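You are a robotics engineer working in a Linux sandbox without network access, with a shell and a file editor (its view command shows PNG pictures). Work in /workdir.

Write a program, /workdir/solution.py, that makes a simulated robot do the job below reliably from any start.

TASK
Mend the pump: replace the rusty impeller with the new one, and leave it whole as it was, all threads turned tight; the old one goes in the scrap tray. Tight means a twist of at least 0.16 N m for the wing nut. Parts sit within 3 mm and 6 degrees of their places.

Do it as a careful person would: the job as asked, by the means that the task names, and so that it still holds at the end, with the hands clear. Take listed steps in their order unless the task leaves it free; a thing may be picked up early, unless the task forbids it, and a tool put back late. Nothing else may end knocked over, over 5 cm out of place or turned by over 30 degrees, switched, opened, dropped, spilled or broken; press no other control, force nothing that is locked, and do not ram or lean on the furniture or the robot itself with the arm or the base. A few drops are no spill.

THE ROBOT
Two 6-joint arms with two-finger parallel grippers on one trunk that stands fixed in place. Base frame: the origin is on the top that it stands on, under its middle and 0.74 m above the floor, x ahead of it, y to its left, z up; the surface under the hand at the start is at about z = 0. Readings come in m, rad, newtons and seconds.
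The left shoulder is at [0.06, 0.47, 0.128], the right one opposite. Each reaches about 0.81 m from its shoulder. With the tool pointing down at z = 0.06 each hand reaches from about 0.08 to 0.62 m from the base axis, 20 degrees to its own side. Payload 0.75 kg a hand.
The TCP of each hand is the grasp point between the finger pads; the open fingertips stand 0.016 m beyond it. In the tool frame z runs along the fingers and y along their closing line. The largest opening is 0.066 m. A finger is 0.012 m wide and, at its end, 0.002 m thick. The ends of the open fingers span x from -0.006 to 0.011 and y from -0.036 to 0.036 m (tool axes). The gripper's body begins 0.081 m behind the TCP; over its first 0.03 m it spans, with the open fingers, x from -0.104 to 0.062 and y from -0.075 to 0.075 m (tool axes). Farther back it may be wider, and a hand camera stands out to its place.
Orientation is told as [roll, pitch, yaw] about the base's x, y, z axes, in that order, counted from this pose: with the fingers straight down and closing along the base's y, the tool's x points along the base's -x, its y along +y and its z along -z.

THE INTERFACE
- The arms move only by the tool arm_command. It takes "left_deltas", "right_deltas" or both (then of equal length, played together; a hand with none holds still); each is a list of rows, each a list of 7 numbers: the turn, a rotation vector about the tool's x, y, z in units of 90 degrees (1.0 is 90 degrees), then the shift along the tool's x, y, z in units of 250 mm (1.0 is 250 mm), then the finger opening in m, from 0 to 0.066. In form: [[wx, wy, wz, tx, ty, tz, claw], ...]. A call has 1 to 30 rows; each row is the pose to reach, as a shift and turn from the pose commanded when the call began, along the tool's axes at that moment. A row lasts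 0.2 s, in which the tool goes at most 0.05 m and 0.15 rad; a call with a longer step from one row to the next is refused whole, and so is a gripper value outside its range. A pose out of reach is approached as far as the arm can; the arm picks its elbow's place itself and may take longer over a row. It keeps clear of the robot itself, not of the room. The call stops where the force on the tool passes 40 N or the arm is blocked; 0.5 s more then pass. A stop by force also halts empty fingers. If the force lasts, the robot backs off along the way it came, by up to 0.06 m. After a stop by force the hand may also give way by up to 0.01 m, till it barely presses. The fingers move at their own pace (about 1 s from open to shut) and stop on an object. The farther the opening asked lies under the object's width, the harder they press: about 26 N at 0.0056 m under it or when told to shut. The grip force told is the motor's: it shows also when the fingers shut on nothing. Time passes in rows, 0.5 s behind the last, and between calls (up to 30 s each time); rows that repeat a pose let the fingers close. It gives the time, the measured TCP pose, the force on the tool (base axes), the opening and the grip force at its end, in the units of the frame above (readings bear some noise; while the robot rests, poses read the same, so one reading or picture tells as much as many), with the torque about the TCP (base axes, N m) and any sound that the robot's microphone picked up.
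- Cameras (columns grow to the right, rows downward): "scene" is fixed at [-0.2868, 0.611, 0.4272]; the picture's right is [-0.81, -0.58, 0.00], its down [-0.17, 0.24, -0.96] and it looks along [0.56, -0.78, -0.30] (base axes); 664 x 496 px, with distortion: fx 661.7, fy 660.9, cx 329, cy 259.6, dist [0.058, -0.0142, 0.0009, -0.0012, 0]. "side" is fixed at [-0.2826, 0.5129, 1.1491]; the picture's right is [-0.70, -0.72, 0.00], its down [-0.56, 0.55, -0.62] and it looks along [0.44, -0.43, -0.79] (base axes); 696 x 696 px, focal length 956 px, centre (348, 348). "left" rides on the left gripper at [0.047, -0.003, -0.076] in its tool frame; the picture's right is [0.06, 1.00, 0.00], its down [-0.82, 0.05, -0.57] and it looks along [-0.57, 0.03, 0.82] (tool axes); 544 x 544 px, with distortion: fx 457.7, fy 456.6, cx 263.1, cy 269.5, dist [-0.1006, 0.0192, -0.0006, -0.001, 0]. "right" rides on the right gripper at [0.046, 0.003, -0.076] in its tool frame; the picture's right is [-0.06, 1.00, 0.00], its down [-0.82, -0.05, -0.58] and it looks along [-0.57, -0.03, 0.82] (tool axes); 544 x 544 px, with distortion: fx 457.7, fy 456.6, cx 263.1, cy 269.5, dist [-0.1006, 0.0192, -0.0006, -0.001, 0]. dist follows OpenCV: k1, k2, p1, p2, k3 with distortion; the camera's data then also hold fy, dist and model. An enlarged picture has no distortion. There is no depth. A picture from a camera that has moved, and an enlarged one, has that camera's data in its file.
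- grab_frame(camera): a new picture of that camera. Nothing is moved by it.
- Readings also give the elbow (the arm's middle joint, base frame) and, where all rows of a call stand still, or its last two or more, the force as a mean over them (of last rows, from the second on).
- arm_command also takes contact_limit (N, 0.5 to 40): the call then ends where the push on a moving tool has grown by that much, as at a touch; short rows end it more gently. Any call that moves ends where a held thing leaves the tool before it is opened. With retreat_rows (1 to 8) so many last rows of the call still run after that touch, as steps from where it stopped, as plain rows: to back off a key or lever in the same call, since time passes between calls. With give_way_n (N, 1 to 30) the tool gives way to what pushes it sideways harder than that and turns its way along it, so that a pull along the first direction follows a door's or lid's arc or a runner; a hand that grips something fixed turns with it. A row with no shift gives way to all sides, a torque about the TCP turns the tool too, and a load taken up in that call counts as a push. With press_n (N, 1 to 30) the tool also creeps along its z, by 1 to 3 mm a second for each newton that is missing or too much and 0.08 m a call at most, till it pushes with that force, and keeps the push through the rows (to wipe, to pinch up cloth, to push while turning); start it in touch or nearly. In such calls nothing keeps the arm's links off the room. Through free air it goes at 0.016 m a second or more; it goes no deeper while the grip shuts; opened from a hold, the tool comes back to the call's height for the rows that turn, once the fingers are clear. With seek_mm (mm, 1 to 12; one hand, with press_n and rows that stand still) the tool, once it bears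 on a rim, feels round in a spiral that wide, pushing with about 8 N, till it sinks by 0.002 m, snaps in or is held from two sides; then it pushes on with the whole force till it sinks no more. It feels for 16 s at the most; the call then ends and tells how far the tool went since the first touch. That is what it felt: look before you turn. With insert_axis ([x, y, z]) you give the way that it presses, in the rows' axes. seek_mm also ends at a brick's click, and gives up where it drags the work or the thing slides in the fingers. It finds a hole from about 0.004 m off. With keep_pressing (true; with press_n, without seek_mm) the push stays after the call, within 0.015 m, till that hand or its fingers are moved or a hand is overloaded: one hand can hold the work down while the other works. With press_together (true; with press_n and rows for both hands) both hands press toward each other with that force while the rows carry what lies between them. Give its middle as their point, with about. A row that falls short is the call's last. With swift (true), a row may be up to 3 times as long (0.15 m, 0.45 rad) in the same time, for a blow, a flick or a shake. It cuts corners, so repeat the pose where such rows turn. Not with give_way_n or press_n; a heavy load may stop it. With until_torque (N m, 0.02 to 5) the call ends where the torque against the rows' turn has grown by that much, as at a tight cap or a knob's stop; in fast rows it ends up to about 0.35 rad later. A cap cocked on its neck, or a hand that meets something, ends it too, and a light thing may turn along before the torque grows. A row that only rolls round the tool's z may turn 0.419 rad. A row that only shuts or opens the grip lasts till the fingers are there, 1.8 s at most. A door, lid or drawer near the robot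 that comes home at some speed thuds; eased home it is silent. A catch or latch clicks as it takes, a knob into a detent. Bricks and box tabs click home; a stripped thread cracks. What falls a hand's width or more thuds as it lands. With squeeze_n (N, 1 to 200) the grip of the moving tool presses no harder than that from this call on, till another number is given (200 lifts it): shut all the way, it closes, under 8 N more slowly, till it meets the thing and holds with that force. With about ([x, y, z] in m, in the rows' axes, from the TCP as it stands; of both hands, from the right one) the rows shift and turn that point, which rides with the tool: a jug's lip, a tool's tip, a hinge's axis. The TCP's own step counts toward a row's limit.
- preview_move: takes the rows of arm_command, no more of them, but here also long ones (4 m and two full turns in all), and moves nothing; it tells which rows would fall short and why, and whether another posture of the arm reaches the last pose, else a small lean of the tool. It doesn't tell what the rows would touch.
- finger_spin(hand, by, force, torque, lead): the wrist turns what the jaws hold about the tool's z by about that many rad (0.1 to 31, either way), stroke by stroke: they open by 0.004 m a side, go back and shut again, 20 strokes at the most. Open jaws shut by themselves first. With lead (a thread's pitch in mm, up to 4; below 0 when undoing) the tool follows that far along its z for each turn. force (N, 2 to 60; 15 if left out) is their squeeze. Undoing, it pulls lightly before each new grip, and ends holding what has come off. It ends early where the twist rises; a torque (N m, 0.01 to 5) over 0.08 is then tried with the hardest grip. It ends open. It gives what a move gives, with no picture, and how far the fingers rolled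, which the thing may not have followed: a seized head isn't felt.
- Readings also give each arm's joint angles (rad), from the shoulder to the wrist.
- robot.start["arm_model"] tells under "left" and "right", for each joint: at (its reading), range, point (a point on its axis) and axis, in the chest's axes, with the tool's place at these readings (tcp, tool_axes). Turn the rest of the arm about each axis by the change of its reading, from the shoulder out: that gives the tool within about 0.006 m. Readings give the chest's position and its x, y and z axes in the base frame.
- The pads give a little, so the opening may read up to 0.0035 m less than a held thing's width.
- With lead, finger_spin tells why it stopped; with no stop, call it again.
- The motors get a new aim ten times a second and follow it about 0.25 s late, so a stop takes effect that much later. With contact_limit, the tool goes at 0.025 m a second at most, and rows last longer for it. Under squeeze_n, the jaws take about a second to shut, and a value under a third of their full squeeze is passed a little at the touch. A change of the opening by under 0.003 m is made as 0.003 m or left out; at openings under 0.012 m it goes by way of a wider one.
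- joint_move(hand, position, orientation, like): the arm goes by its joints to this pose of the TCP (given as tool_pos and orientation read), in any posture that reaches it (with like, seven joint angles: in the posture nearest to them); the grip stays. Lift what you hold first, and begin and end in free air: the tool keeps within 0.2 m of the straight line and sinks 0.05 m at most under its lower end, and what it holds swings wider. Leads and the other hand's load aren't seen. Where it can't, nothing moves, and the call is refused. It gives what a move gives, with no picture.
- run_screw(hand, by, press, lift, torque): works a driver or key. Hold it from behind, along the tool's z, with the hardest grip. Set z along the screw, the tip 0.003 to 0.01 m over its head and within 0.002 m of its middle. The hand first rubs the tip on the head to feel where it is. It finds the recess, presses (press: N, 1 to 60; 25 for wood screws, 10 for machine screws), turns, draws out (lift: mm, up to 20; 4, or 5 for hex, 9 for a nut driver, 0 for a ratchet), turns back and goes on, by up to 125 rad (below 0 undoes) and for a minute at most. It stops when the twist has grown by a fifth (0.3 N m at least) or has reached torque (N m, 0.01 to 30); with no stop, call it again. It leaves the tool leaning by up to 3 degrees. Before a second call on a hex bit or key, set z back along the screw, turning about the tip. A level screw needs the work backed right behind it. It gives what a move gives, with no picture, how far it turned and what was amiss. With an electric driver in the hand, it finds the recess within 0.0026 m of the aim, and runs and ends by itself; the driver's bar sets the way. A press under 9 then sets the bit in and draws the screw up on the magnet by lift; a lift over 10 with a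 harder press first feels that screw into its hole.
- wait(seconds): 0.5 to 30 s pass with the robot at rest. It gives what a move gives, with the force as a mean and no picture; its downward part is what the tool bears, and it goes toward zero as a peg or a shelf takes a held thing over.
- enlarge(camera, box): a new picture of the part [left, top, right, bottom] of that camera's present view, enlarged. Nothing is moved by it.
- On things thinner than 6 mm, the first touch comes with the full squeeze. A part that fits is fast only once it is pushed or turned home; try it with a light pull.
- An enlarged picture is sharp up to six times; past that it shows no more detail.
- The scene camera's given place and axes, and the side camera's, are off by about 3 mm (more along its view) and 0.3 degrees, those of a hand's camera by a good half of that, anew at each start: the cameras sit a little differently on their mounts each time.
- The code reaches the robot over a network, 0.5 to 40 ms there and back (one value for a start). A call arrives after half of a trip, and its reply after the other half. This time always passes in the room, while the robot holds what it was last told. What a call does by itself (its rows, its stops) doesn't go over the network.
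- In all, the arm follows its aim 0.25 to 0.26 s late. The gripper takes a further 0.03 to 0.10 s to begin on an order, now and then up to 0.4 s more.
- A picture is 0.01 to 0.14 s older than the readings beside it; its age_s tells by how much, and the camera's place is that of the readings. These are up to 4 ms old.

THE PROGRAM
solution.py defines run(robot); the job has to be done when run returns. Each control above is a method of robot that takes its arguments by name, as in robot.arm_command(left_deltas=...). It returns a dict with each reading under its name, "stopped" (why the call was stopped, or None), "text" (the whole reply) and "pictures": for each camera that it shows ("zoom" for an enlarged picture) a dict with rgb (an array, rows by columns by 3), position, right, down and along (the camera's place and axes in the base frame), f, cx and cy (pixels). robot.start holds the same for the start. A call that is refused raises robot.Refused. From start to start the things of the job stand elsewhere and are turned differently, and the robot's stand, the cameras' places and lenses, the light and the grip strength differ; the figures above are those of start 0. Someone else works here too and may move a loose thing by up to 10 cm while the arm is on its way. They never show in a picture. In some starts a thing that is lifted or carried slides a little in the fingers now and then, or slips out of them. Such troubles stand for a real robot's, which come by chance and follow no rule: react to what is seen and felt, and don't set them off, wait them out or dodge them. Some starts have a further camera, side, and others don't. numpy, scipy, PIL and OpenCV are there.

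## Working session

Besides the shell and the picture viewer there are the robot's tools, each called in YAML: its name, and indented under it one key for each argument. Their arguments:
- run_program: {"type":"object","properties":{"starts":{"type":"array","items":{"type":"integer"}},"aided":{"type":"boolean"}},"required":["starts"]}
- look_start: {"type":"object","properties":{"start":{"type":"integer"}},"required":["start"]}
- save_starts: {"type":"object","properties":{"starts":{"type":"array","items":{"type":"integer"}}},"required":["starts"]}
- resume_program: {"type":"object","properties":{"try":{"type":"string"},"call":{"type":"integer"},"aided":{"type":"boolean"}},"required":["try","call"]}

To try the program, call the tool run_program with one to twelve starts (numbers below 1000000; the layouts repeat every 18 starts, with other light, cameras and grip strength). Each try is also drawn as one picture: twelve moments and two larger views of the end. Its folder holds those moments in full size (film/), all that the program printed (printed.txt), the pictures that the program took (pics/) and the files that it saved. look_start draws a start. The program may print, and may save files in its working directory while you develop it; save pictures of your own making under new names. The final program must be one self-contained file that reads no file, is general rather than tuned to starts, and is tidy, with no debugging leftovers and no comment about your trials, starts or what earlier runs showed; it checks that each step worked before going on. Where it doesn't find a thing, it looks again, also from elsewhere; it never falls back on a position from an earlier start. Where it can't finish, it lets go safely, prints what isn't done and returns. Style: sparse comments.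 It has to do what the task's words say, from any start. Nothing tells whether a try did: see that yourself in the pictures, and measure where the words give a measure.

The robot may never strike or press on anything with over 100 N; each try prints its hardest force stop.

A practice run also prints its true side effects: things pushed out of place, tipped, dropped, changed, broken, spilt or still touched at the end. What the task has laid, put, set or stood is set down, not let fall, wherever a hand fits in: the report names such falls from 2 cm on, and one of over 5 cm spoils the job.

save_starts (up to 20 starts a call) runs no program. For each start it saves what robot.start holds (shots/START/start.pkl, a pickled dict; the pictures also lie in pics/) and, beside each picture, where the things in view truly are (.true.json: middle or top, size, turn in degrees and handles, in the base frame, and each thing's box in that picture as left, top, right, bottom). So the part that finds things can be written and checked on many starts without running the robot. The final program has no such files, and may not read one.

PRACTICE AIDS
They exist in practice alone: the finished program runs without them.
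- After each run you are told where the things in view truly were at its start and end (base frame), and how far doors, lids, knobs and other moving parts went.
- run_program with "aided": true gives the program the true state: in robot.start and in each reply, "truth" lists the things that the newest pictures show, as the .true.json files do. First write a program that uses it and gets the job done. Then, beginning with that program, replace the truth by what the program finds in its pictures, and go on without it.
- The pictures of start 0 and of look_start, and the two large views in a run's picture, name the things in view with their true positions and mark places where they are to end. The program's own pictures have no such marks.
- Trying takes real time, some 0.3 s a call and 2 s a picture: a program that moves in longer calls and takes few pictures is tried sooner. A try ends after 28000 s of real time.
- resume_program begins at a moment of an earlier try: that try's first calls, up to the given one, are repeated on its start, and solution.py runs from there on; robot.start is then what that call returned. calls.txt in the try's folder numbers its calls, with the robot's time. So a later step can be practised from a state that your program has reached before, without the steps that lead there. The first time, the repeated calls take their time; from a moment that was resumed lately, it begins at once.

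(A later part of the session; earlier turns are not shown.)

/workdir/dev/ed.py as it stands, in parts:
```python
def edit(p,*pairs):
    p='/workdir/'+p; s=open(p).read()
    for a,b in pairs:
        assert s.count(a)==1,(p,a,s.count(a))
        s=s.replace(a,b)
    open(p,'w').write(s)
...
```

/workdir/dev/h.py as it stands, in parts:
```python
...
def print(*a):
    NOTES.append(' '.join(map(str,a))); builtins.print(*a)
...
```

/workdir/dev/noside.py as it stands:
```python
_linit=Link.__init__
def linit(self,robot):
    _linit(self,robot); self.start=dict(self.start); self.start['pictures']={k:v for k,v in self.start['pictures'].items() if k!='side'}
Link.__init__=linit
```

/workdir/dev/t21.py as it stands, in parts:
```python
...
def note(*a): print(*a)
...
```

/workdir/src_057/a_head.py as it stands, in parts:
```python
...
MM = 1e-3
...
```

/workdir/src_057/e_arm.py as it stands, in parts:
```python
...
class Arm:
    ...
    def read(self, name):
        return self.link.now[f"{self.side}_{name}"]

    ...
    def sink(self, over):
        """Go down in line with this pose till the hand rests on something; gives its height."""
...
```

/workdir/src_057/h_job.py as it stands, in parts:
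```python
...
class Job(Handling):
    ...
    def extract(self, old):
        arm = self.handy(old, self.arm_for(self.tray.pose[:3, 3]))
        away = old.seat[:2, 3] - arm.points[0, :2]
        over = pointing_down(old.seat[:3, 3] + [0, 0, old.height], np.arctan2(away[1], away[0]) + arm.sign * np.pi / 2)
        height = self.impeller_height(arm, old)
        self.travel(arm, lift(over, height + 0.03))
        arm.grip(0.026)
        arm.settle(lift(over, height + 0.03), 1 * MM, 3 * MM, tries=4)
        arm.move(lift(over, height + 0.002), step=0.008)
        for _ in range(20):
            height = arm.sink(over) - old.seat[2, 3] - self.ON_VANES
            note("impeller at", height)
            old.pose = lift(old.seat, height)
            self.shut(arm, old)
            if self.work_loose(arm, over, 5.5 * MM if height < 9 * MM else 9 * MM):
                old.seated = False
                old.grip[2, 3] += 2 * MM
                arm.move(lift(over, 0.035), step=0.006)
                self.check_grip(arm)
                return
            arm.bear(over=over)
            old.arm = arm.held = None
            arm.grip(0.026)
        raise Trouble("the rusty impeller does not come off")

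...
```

```bash
cd /workdir && rm -rf src_057 && cp -r src src_057 && ./mk.sh dev/h.py dev/noside.py dev/full.py && python3 -c "import solution" && sed -n '/def find_leaflet/,$p' src/f_bench.py
```

```text
    def find_leaflet(self, views):
        across = np.linspace(-.2, .2, 11)
        face = board(across, (.008, .02, .06, .14, .24))
        around = np.vstack([board((-.225, .225), (.008, .02, .06, .1, .14)), [(x, y, 0) for y in across for x in (-.01, -.025)]])
        ahead = TABLE[(TABLE[:, 0] > 0.2) & (np.abs(TABLE[:, 1]) < 0.3)][::3]
        found = [(score, upright(place, yaw)) for yaw in np.arange(-.5, .51, .1)
                 for score, place in likely_places(views, "paper", turned(face, yaw), turned(around, yaw), ahead, 1, 1)]
        if found:
            rough = max(found, key=lambda f: f[0])[1]
            fit = locate(views[0], LEAFLET, rough, (.015, .02, 0), [.02, .02, .003, .004, .004, .1], 0.1)
            agrees = fit.score > 0.2 and np.linalg.norm(gap(fit.pose, rough)[:2]) < 0.025
            self.leaflet = upright(fit.pose[:3, 3] * [1, 1, 0], heading(fit.pose)) if agrees else rough

    @staticmethod
    def find_pump(views):
        body = np.vstack(lathe([(.055, .006), (.03, .03), (.03, .05), (.03, .075)], n=10))
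        for turn in (0.5, np.pi):
            for view in views:
                for _, place in likely_places([view], "green", body, lathe([(.11, 0)], n=20)[0], count=2):
                    fit = locate(view, CLOSED_PUMP, upright(place + [0, 0, MIDDLE]), (.06, .06, 0), [.1, .1, .003, .005, .005, 1], turn)
                    if fit.score > 0.27 and fit.share > 0.7:
                        return upright((*fit.pose[:2, 3], MIDDLE), heading(fit.pose))
        return None

    def survey(self):
        """Find the pump; gives the pictures that were used."""
        pictures = self.link.start["pictures"]
        views = [View(pictures[name]) for name in ("side", "scene", "left", "right") if name in pictures]
        self.pump = self.find_pump(views)
        for arm in self.arms:
            arm.jump(pointing_down((0.22, 0.38 * arm.sign, 0.22)))
        for arm, y in zip(self.arms * 2, (0.1, -0.1, 0.2, -0.2)):
            if self.pump is None:
                self.travel(arm, self.within_reach(arm, pointing_down((0.15, y, 0.25), -2 * y)))
                self.pump = self.find_pump([arm.look()] + self.fixed_views())
        if self.pump is None:
            raise Trouble("the pump was not found")
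        return views

    def calibrate(self, arm):
        """Look at the pump from several sides, till the arm's model and the pictures agree. Gives all but the first."""
        arm.grip(0.066)
        arm.errors, arm.sightings, views = np.zeros(24), [], []
        stations = [(-.03, .05, .22, 0), (-.03, .06, .2, -.9), (0, .03, .18, .6), (-.01, .04, .17, 0), (-.03, .06, .165, -1.4),
                    (-.05, .02, .19, -.4), (0, .07, .17, -1.1), (-.04, 0, .175, .3)]
        for x, y, z, yaw in stations:
            self.travel(arm, self.within_reach(arm, pointing_down(self.pump[:3, 3] + [x, y * arm.sign, z - MIDDLE], yaw * arm.sign)))
            view, rough = arm.look(), len(arm.sightings) < 2
            spread = [.02] * 3 + [.1] * 3
            fit = locate(view, CLOSED_PUMP, self.pump, (.024, .024, .012) if rough else (.006, .006, .004), spread, 0.1 if rough else 0.03)
            fit = Fit(view, CLOSED_PUMP, fit.pose, self.pump, spread, (9, 6, 4, 3, 2, 1.5))
            note("calibrate", arm.side, fit, self.pump)
            if fit.score > 0.27:
                arm.learn(view, fit, self.pump)
                views.append(view)
                if len(arm.sightings) >= 5 and np.linalg.norm(gap(fit.pose, self.pump)[:3]) < 2 * MM:
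                    return views[1:]
        raise Trouble(f"the {arm.side} hand's camera does not make out the pump")
```

run_program:
  starts: [114,200,215,233,240,245,247,254,276,204,271,224]
  aided: true

```text
start 114: the program ran to its end; ended at 1036 s after 843 calls; force stops 0; side effects: none; picture: runs/061_start114/film.png
truly, at the start (base frame, m): new impeller middle [0.426, -0.166, 0.014], turned 174.0 degrees; pump cover middle [0.26, 0.047, 0.109], turned -90.0 degrees; wing nut middle [0.26, 0.105, 0.113], turned -90.0 degrees; wing nut middle [0.26, -0.011, 0.113], turned -90.0 degrees; rusty impeller middle [0.26, 0.047, 0.094], turned -90.0 degrees; scrap top [0.261, 0.18, 0.004], turned 156.0 degrees; pump leaflet middle [0.48, 0.173, 0.133], turned -81.0 degrees; scrap tray middle [0.261, 0.18, 0.014], turned 156.0 degrees
truly, at the end (base frame, m): new impeller middle [0.26, 0.047, 0.094], turned 149.0 degrees; pump cover middle [0.26, 0.047, 0.109], turned -90.0 degrees; wing nut middle [0.26, 0.105, 0.113], turned -80.0 degrees; wing nut middle [0.26, -0.011, 0.113], turned 34.0 degrees; rusty impeller middle [0.263, 0.18, 0.018], turned -116.0 degrees; scrap top [0.261, 0.18, 0.004], turned 156.0 degrees; scrap tray middle [0.261, 0.18, 0.014], turned 156.0 degrees; pump leaflet middle [0.48, 0.173, 0.133], turned -81.0 degrees
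done 843 1035.9

start 200: the program ran to its end; ended at 1009 s after 773 calls; force stops 0; side effects: none; picture: runs/061_start200/film.png
truly, at the start (base frame, m): new impeller middle [0.282, -0.158, 0.014], turned 107.0 degrees; pump cover middle [0.26, -0.053, 0.109], turned -90.0 degrees; wing nut middle [0.26, 0.005, 0.113], turned -90.0 degrees; wing nut middle [0.26, -0.111, 0.113], turned -90.0 degrees; rusty impeller middle [0.26, -0.053, 0.094], turned -90.0 degrees; scrap top [0.171, 0.138, 0.004], turned -105.0 degrees; pump leaflet middle [0.477, -0.063, 0.133], turned -101.0 degrees; scrap tray middle [0.171, 0.138, 0.014], turned -105.0 degrees
truly, at the end (base frame, m): new impeller middle [0.26, -0.053, 0.094], turned 30.0 degrees; pump cover middle [0.259, -0.053, 0.109], turned -90.0 degrees; wing nut middle [0.26, 0.005, 0.113], turned -70.0 degrees; wing nut middle [0.26, -0.111, 0.113], turned 34.0 degrees; rusty impeller middle [0.171, 0.136, 0.018], turned -79.0 degrees; scrap top [0.171, 0.138, 0.004], turned -105.0 degrees; scrap tray middle [0.171, 0.138, 0.014], turned -105.0 degrees; tool battery middle [0.28, 0.74, 0.168], turned -90.0 degrees; pump leaflet middle [0.477, -0.063, 0.133], turned -101.0 degrees
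[374] STOP stopped in row 1 (right hand): the held thing left the tool; the comma
While trying to fit the new impeller: the new impeller slipped out of the fingers
done 773 1009.0

start 215: the program ran to its end; ended at 1069 s after 793 calls; force stops 0; side effects: none; picture: runs/061_start215/film.png
truly, at the start (base frame, m): new impeller middle [0.202, -0.237, 0.014], turned -44.0 degrees; pump cover middle [0.16, 0.047, 0.109], turned -90.0 degrees; wing nut middle [0.16, 0.105, 0.113], turned -90.0 degrees; wing nut middle [0.16, -0.011, 0.113], turned -90.0 degrees; scrap top [0.164, 0.281, 0.004], turned -76.0 degrees; pump leaflet middle [0.383, 0.071, 0.133], turned -90.0 degrees; scrap tray middle [0.164, 0.281, 0.014], turned -76.0 degrees
truly, at the end (base frame, m): new impeller middle [0.16, 0.047, 0.094], turned -30.0 degrees; pump cover middle [0.16, 0.047, 0.109], turned -90.0 degrees; wing nut middle [0.16, 0.105, 0.113], turned -72.0 degrees; wing nut middle [0.16, -0.011, 0.113], turned 38.0 degrees; rusty impeller middle [0.165, 0.279, 0.018], turned -140.0 degrees; scrap top [0.164, 0.28, 0.004], turned -76.0 degrees; scrap tray middle [0.164, 0.28, 0.014], turned -76.0 degrees; pump leaflet middle [0.383, 0.071, 0.133], turned -90.0 degrees
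[385] STOP stopped in row 12 (left hand): the held thing left the tool; the comma
While trying to put the rusty impeller in the scrap tray: the rusty impeller slipped out of the fingers
done 793 1069.3

start 233: the program ran to its end; ended at 1011 s after 806 calls; force stops 0; side effects: none; picture: runs/061_start233/film.png
truly, at the start (base frame, m): new impeller middle [0.202, -0.237, 0.014], turned -44.0 degrees; pump cover middle [0.16, 0.047, 0.109], turned -90.0 degrees; wing nut middle [0.16, 0.105, 0.113], turned -90.0 degrees; wing nut middle [0.16, -0.011, 0.113], turned -90.0 degrees; scrap top [0.164, 0.281, 0.004], turned -76.0 degrees; pump leaflet middle [0.383, 0.071, 0.133], turned -90.0 degrees; scrap tray middle [0.164, 0.281, 0.014], turned -76.0 degrees
truly, at the end (base frame, m): new impeller middle [0.16, 0.047, 0.094], turned -30.0 degrees; pump cover middle [0.16, 0.047, 0.109], turned -90.0 degrees; wing nut middle [0.16, 0.105, 0.113], turned -70.0 degrees; wing nut middle [0.16, -0.011, 0.113], turned 42.0 degrees; rusty impeller middle [0.165, 0.278, 0.018], turned -118.0 degrees; scrap top [0.164, 0.281, 0.004], turned -76.0 degrees; scrap tray middle [0.164, 0.281, 0.014], turned -76.0 degrees; pump leaflet middle [0.383, 0.071, 0.133], turned -90.0 degrees
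done 806 1011.4

start 240: the program ran to its end; ended at 994 s after 770 calls; force stops 0; side effects: none; picture: runs/061_start240/film.png
truly, at the start (base frame, m): new impeller middle [0.426, -0.166, 0.014], turned 174.0 degrees; pump cover middle [0.26, 0.047, 0.109], turned -90.0 degrees; wing nut middle [0.26, 0.105, 0.113], turned -90.0 degrees; wing nut middle [0.26, -0.011, 0.113], turned -90.0 degrees; scrap top [0.261, 0.18, 0.004], turned 156.0 degrees; pump leaflet middle [0.48, 0.173, 0.133], turned -81.0 degrees; scrap tray middle [0.261, 0.18, 0.014], turned 156.0 degrees
truly, at the end (base frame, m): new impeller middle [0.26, 0.047, 0.094], turned 150.0 degrees; pump cover middle [0.26, 0.047, 0.109], turned -90.0 degrees; wing nut middle [0.26, 0.105, 0.113], turned -74.0 degrees; wing nut middle [0.26, -0.011, 0.113], turned 38.0 degrees; rusty impeller middle [0.261, 0.181, 0.018], turned -115.0 degrees; scrap top [0.261, 0.18, 0.004], turned 156.0 degrees; scrap tray middle [0.261, 0.18, 0.014], turned 156.0 degrees; pump leaflet middle [0.48, 0.173, 0.133], turned -81.0 degrees
While trying to fit the new impeller: the new impeller is no longer where it was
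done 770 994.2

start 245: the program ran to its end; ended at 2620 s after 2198 calls; force stops 0; side effects: none; picture: runs/061_start245/film.png
truly, at the start (base frame, m): new impeller middle [0.289, -0.258, 0.014], turned 50.0 degrees; pump cover middle [0.21, -0.003, 0.109], turned -90.0 degrees; wing nut middle [0.21, 0.055, 0.113], turned -90.0 degrees; wing nut middle [0.21, -0.061, 0.113], turned -90.0 degrees; scrap top [0.299, 0.235, 0.004], turned -120.0 degrees; scrap tray middle [0.299, 0.235, 0.014], turned -120.0 degrees; pump leaflet middle [0.5, -0.032, 0.133], turned -93.0 degrees
truly, at the end (base frame, m): new impeller middle [0.21, -0.003, 0.094], turned 28.0 degrees; pump cover middle [0.21, -0.003, 0.109], turned -90.0 degrees; wing nut middle [0.21, 0.055, 0.113], turned -109.0 degrees; wing nut middle [0.21, -0.061, 0.113], turned 33.0 degrees; rusty impeller middle [0.301, 0.235, 0.018], turned -121.0 degrees; scrap top [0.299, 0.235, 0.004], turned -120.0 degrees; scrap tray middle [0.299, 0.235, 0.014], turned -120.0 degrees; tool battery middle [0.23, 0.79, 0.168], turned -90.0 degrees
[260] STOP stopped in row 9 (right hand): the held thing left the tool; the comma
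While trying to take off the cover: the cover slipped out of the fingers
[290] STOP stopped in row 5 (left hand): the held thing left the tool; the comman
While trying to take off the cover: the cover slipped out of the fingers
[351] STOP stopped in row 5 (left hand): the held thing left the tool; the comman
While trying to take off the cover: the cover slipped out of the fingers
While trying to put the rusty impeller in the scrap tray: the rusty impeller does not come off
While trying to put the rusty impeller in the scrap tray: the rusty impeller does not come off
While trying to screw on the left wing nut: the left wing nut was not found
done 2198 2619.6

start 247: the program ran to its end; ended at 1024 s after 799 calls; force stops 0; side effects: none; picture: runs/061_start247/film.png
truly, at the start (base frame, m): new impeller middle [0.292, -0.136, 0.014], turned -80.0 degrees; pump cover middle [0.31, -0.003, 0.109], turned -90.0 degrees; wing nut middle [0.31, 0.055, 0.113], turned -90.0 degrees; wing nut middle [0.31, -0.061, 0.113], turned -90.0 degrees; rusty impeller middle [0.31, -0.003, 0.094], turned -90.0 degrees; scrap top [0.294, 0.17, 0.004], turned -44.0 degrees; scrap tray middle [0.294, 0.17, 0.014], turned -44.0 degrees; pump leaflet middle [0.533, 0.049, 0.133], turned -75.0 degrees
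truly, at the end (base frame, m): new impeller middle [0.31, -0.003, 0.094], turned -31.0 degrees; pump cover middle [0.31, -0.003, 0.109], turned -90.0 degrees; wing nut middle [0.31, 0.055, 0.113], turned -69.0 degrees; wing nut middle [0.31, -0.061, 0.113], turned 41.0 degrees; rusty impeller middle [0.294, 0.17, 0.018], turned -71.0 degrees; scrap top [0.294, 0.17, 0.004], turned -44.0 degrees; scrap tray middle [0.294, 0.17, 0.014], turned -44.0 degrees
done 799 1023.9

start 254: the program ran to its end; ended at 1022 s after 811 calls; force stops 0; side effects: none; picture: runs/061_start254/film.png
truly, at the start (base frame, m): new impeller middle [0.282, -0.158, 0.014], turned 107.0 degrees; pump cover middle [0.26, -0.053, 0.109], turned -90.0 degrees; wing nut middle [0.26, 0.005, 0.113], turned -90.0 degrees; wing nut middle [0.26, -0.111, 0.113], turned -90.0 degrees; rusty impeller middle [0.26, -0.053, 0.094], turned -90.0 degrees; scrap top [0.171, 0.138, 0.004], turned -105.0 degrees; pump leaflet middle [0.477, -0.063, 0.133], turned -101.0 degrees; scrap tray middle [0.171, 0.138, 0.014], turned -105.0 degrees
truly, at the end (base frame, m): new impeller middle [0.26, -0.053, 0.094], turned 29.0 degrees; pump cover middle [0.26, -0.053, 0.109], turned -90.0 degrees; wing nut middle [0.26, 0.005, 0.113], turned -69.0 degrees; wing nut middle [0.26, -0.111, 0.113], turned 33.0 degrees; rusty impeller middle [0.172, 0.137, 0.018], turned -78.0 degrees; scrap top [0.171, 0.138, 0.004], turned -105.0 degrees; scrap tray middle [0.171, 0.138, 0.014], turned -105.0 degrees; tool battery middle [0.28, 0.74, 0.168], turned -90.0 degrees; pump leaflet middle [0.477, -0.063, 0.133], turned -101.0 degrees
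done 811 1021.6

start 276: the program ran to its end; ended at 988 s after 784 calls; force stops 0; side effects: none; picture: runs/061_start276/film.png
truly, at the start (base frame, m): new impeller middle [0.426, -0.166, 0.014], turned 174.0 degrees; pump cover middle [0.26, 0.047, 0.109], turned -90.0 degrees; wing nut middle [0.26, 0.105, 0.113], turned -90.0 degrees; wing nut middle [0.26, -0.011, 0.113], turned -90.0 degrees; scrap top [0.261, 0.18, 0.004], turned 156.0 degrees; pump leaflet middle [0.48, 0.173, 0.133], turned -81.0 degrees; scrap tray middle [0.261, 0.18, 0.014], turned 156.0 degrees
truly, at the end (base frame, m): new impeller middle [0.26, 0.047, 0.094], turned 150.0 degrees; pump cover middle [0.26, 0.047, 0.109], turned -90.0 degrees; wing nut middle [0.26, 0.105, 0.113], turned -74.0 degrees; wing nut middle [0.26, -0.011, 0.113], turned 36.0 degrees; rusty impeller middle [0.263, 0.18, 0.018], turned -115.0 degrees; scrap top [0.261, 0.18, 0.004], turned 156.0 degrees; scrap tray middle [0.261, 0.18, 0.014], turned 156.0 degrees; pump leaflet middle [0.48, 0.173, 0.133], turned -81.0 degrees
done 784 988.0

start 204: the program ran to its end; ended at 969 s after 768 calls; force stops 0; side effects: none; picture: runs/061_start204/film.png
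truly, at the start (base frame, m): new impeller middle [0.426, -0.166, 0.014], turned 174.0 degrees; pump cover middle [0.26, 0.047, 0.109], turned -90.0 degrees; wing nut middle [0.26, 0.105, 0.113], turned -90.0 degrees; wing nut middle [0.26, -0.011, 0.113], turned -90.0 degrees; scrap top [0.261, 0.18, 0.004], turned 156.0 degrees; pump leaflet middle [0.48, 0.173, 0.133], turned -81.0 degrees; scrap tray middle [0.261, 0.18, 0.014], turned 156.0 degrees
truly, at the end (base frame, m): new impeller middle [0.26, 0.047, 0.094], turned 149.0 degrees; pump cover middle [0.26, 0.047, 0.109], turned -90.0 degrees; wing nut middle [0.26, 0.105, 0.113], turned -75.0 degrees; wing nut middle [0.26, -0.011, 0.113], turned 40.0 degrees; rusty impeller middle [0.261, 0.178, 0.018], turned -115.0 degrees; scrap top [0.261, 0.18, 0.004], turned 156.0 degrees; scrap tray middle [0.261, 0.18, 0.014], turned 156.0 degrees; pump leaflet middle [0.48, 0.173, 0.133], turned -81.0 degrees
done 768 969.4

start 271: the program ran to its end; ended at 1009 s after 789 calls; force stops 0; side effects: none; picture: runs/061_start271/film.png
truly, at the start (base frame, m): new impeller middle [0.395, -0.327, 0.014], turned 28.0 degrees; pump cover middle [0.26, -0.053, 0.109], turned -90.0 degrees; wing nut middle [0.26, 0.005, 0.113], turned -90.0 degrees; wing nut middle [0.26, -0.111, 0.113], turned -90.0 degrees; rusty impeller middle [0.26, -0.053, 0.094], turned -90.0 degrees; scrap top [0.265, 0.163, 0.004], turned -22.0 degrees; scrap tray middle [0.265, 0.163, 0.014], turned -22.0 degrees; pump leaflet middle [0.565, 0.075, 0.133], turned -91.0 degrees
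truly, at the end (base frame, m): new impeller middle [0.26, -0.053, 0.094], turned 31.0 degrees; pump cover middle [0.26, -0.053, 0.109], turned -90.0 degrees; wing nut middle [0.26, 0.005, 0.113], turned -87.0 degrees; wing nut middle [0.26, -0.111, 0.113], turned 38.0 degrees; rusty impeller middle [0.266, 0.162, 0.018], turned 84.0 degrees; scrap top [0.265, 0.163, 0.004], turned -22.0 degrees; scrap tray middle [0.265, 0.163, 0.014], turned -22.0 degrees; tool battery middle [0.28, 0.74, 0.168], turned -90.0 degrees
done 789 1008.8

start 224: the program ran to its end; ended at 1191 s after 879 calls; force stops 0; side effects: none; picture: runs/061_start224/film.png
truly, at the start (base frame, m): new impeller middle [0.298, -0.086, 0.014], turned 179.0 degrees; pump cover middle [0.31, 0.047, 0.109], turned -90.0 degrees; wing nut middle [0.31, 0.105, 0.113], turned -90.0 degrees; wing nut middle [0.31, -0.011, 0.113], turned -90.0 degrees; rusty impeller middle [0.31, 0.047, 0.094], turned -90.0 degrees; scrap top [0.406, 0.245, 0.004], turned -117.0 degrees; scrap tray middle [0.406, 0.245, 0.014], turned -117.0 degrees; pump leaflet middle [0.602, 0.105, 0.133], turned -89.0 degrees
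truly, at the end (base frame, m): new impeller middle [0.31, 0.047, 0.094], turned 89.0 degrees; pump cover middle [0.31, 0.047, 0.109], turned -90.0 degrees; wing nut middle [0.31, 0.105, 0.113], turned -78.0 degrees; wing nut middle [0.31, -0.011, 0.113], turned 46.0 degrees; rusty impeller middle [0.421, 0.25, 0.018], turned -60.0 degrees; scrap top [0.406, 0.245, 0.004], turned -117.0 degrees; scrap tray middle [0.406, 0.245, 0.014], turned -117.0 degrees
[253] STOP stopped in row 8 (left hand): the held thing left the tool; the comman
While trying to take off the cover: the cover slipped out of the fingers
[423] STOP stopped in row 5 (right hand): the held thing left the tool; the comma
While trying to fit the new impeller: the new impeller slipped out of the fingers
While trying to fit the cover: the cover is no longer where it was
[536] STOP stopped in row 1 (left hand): the held thing left the tool; the comman
While trying to fit the cover: the cover slipped out of the fingers
done 879 1191.1
```

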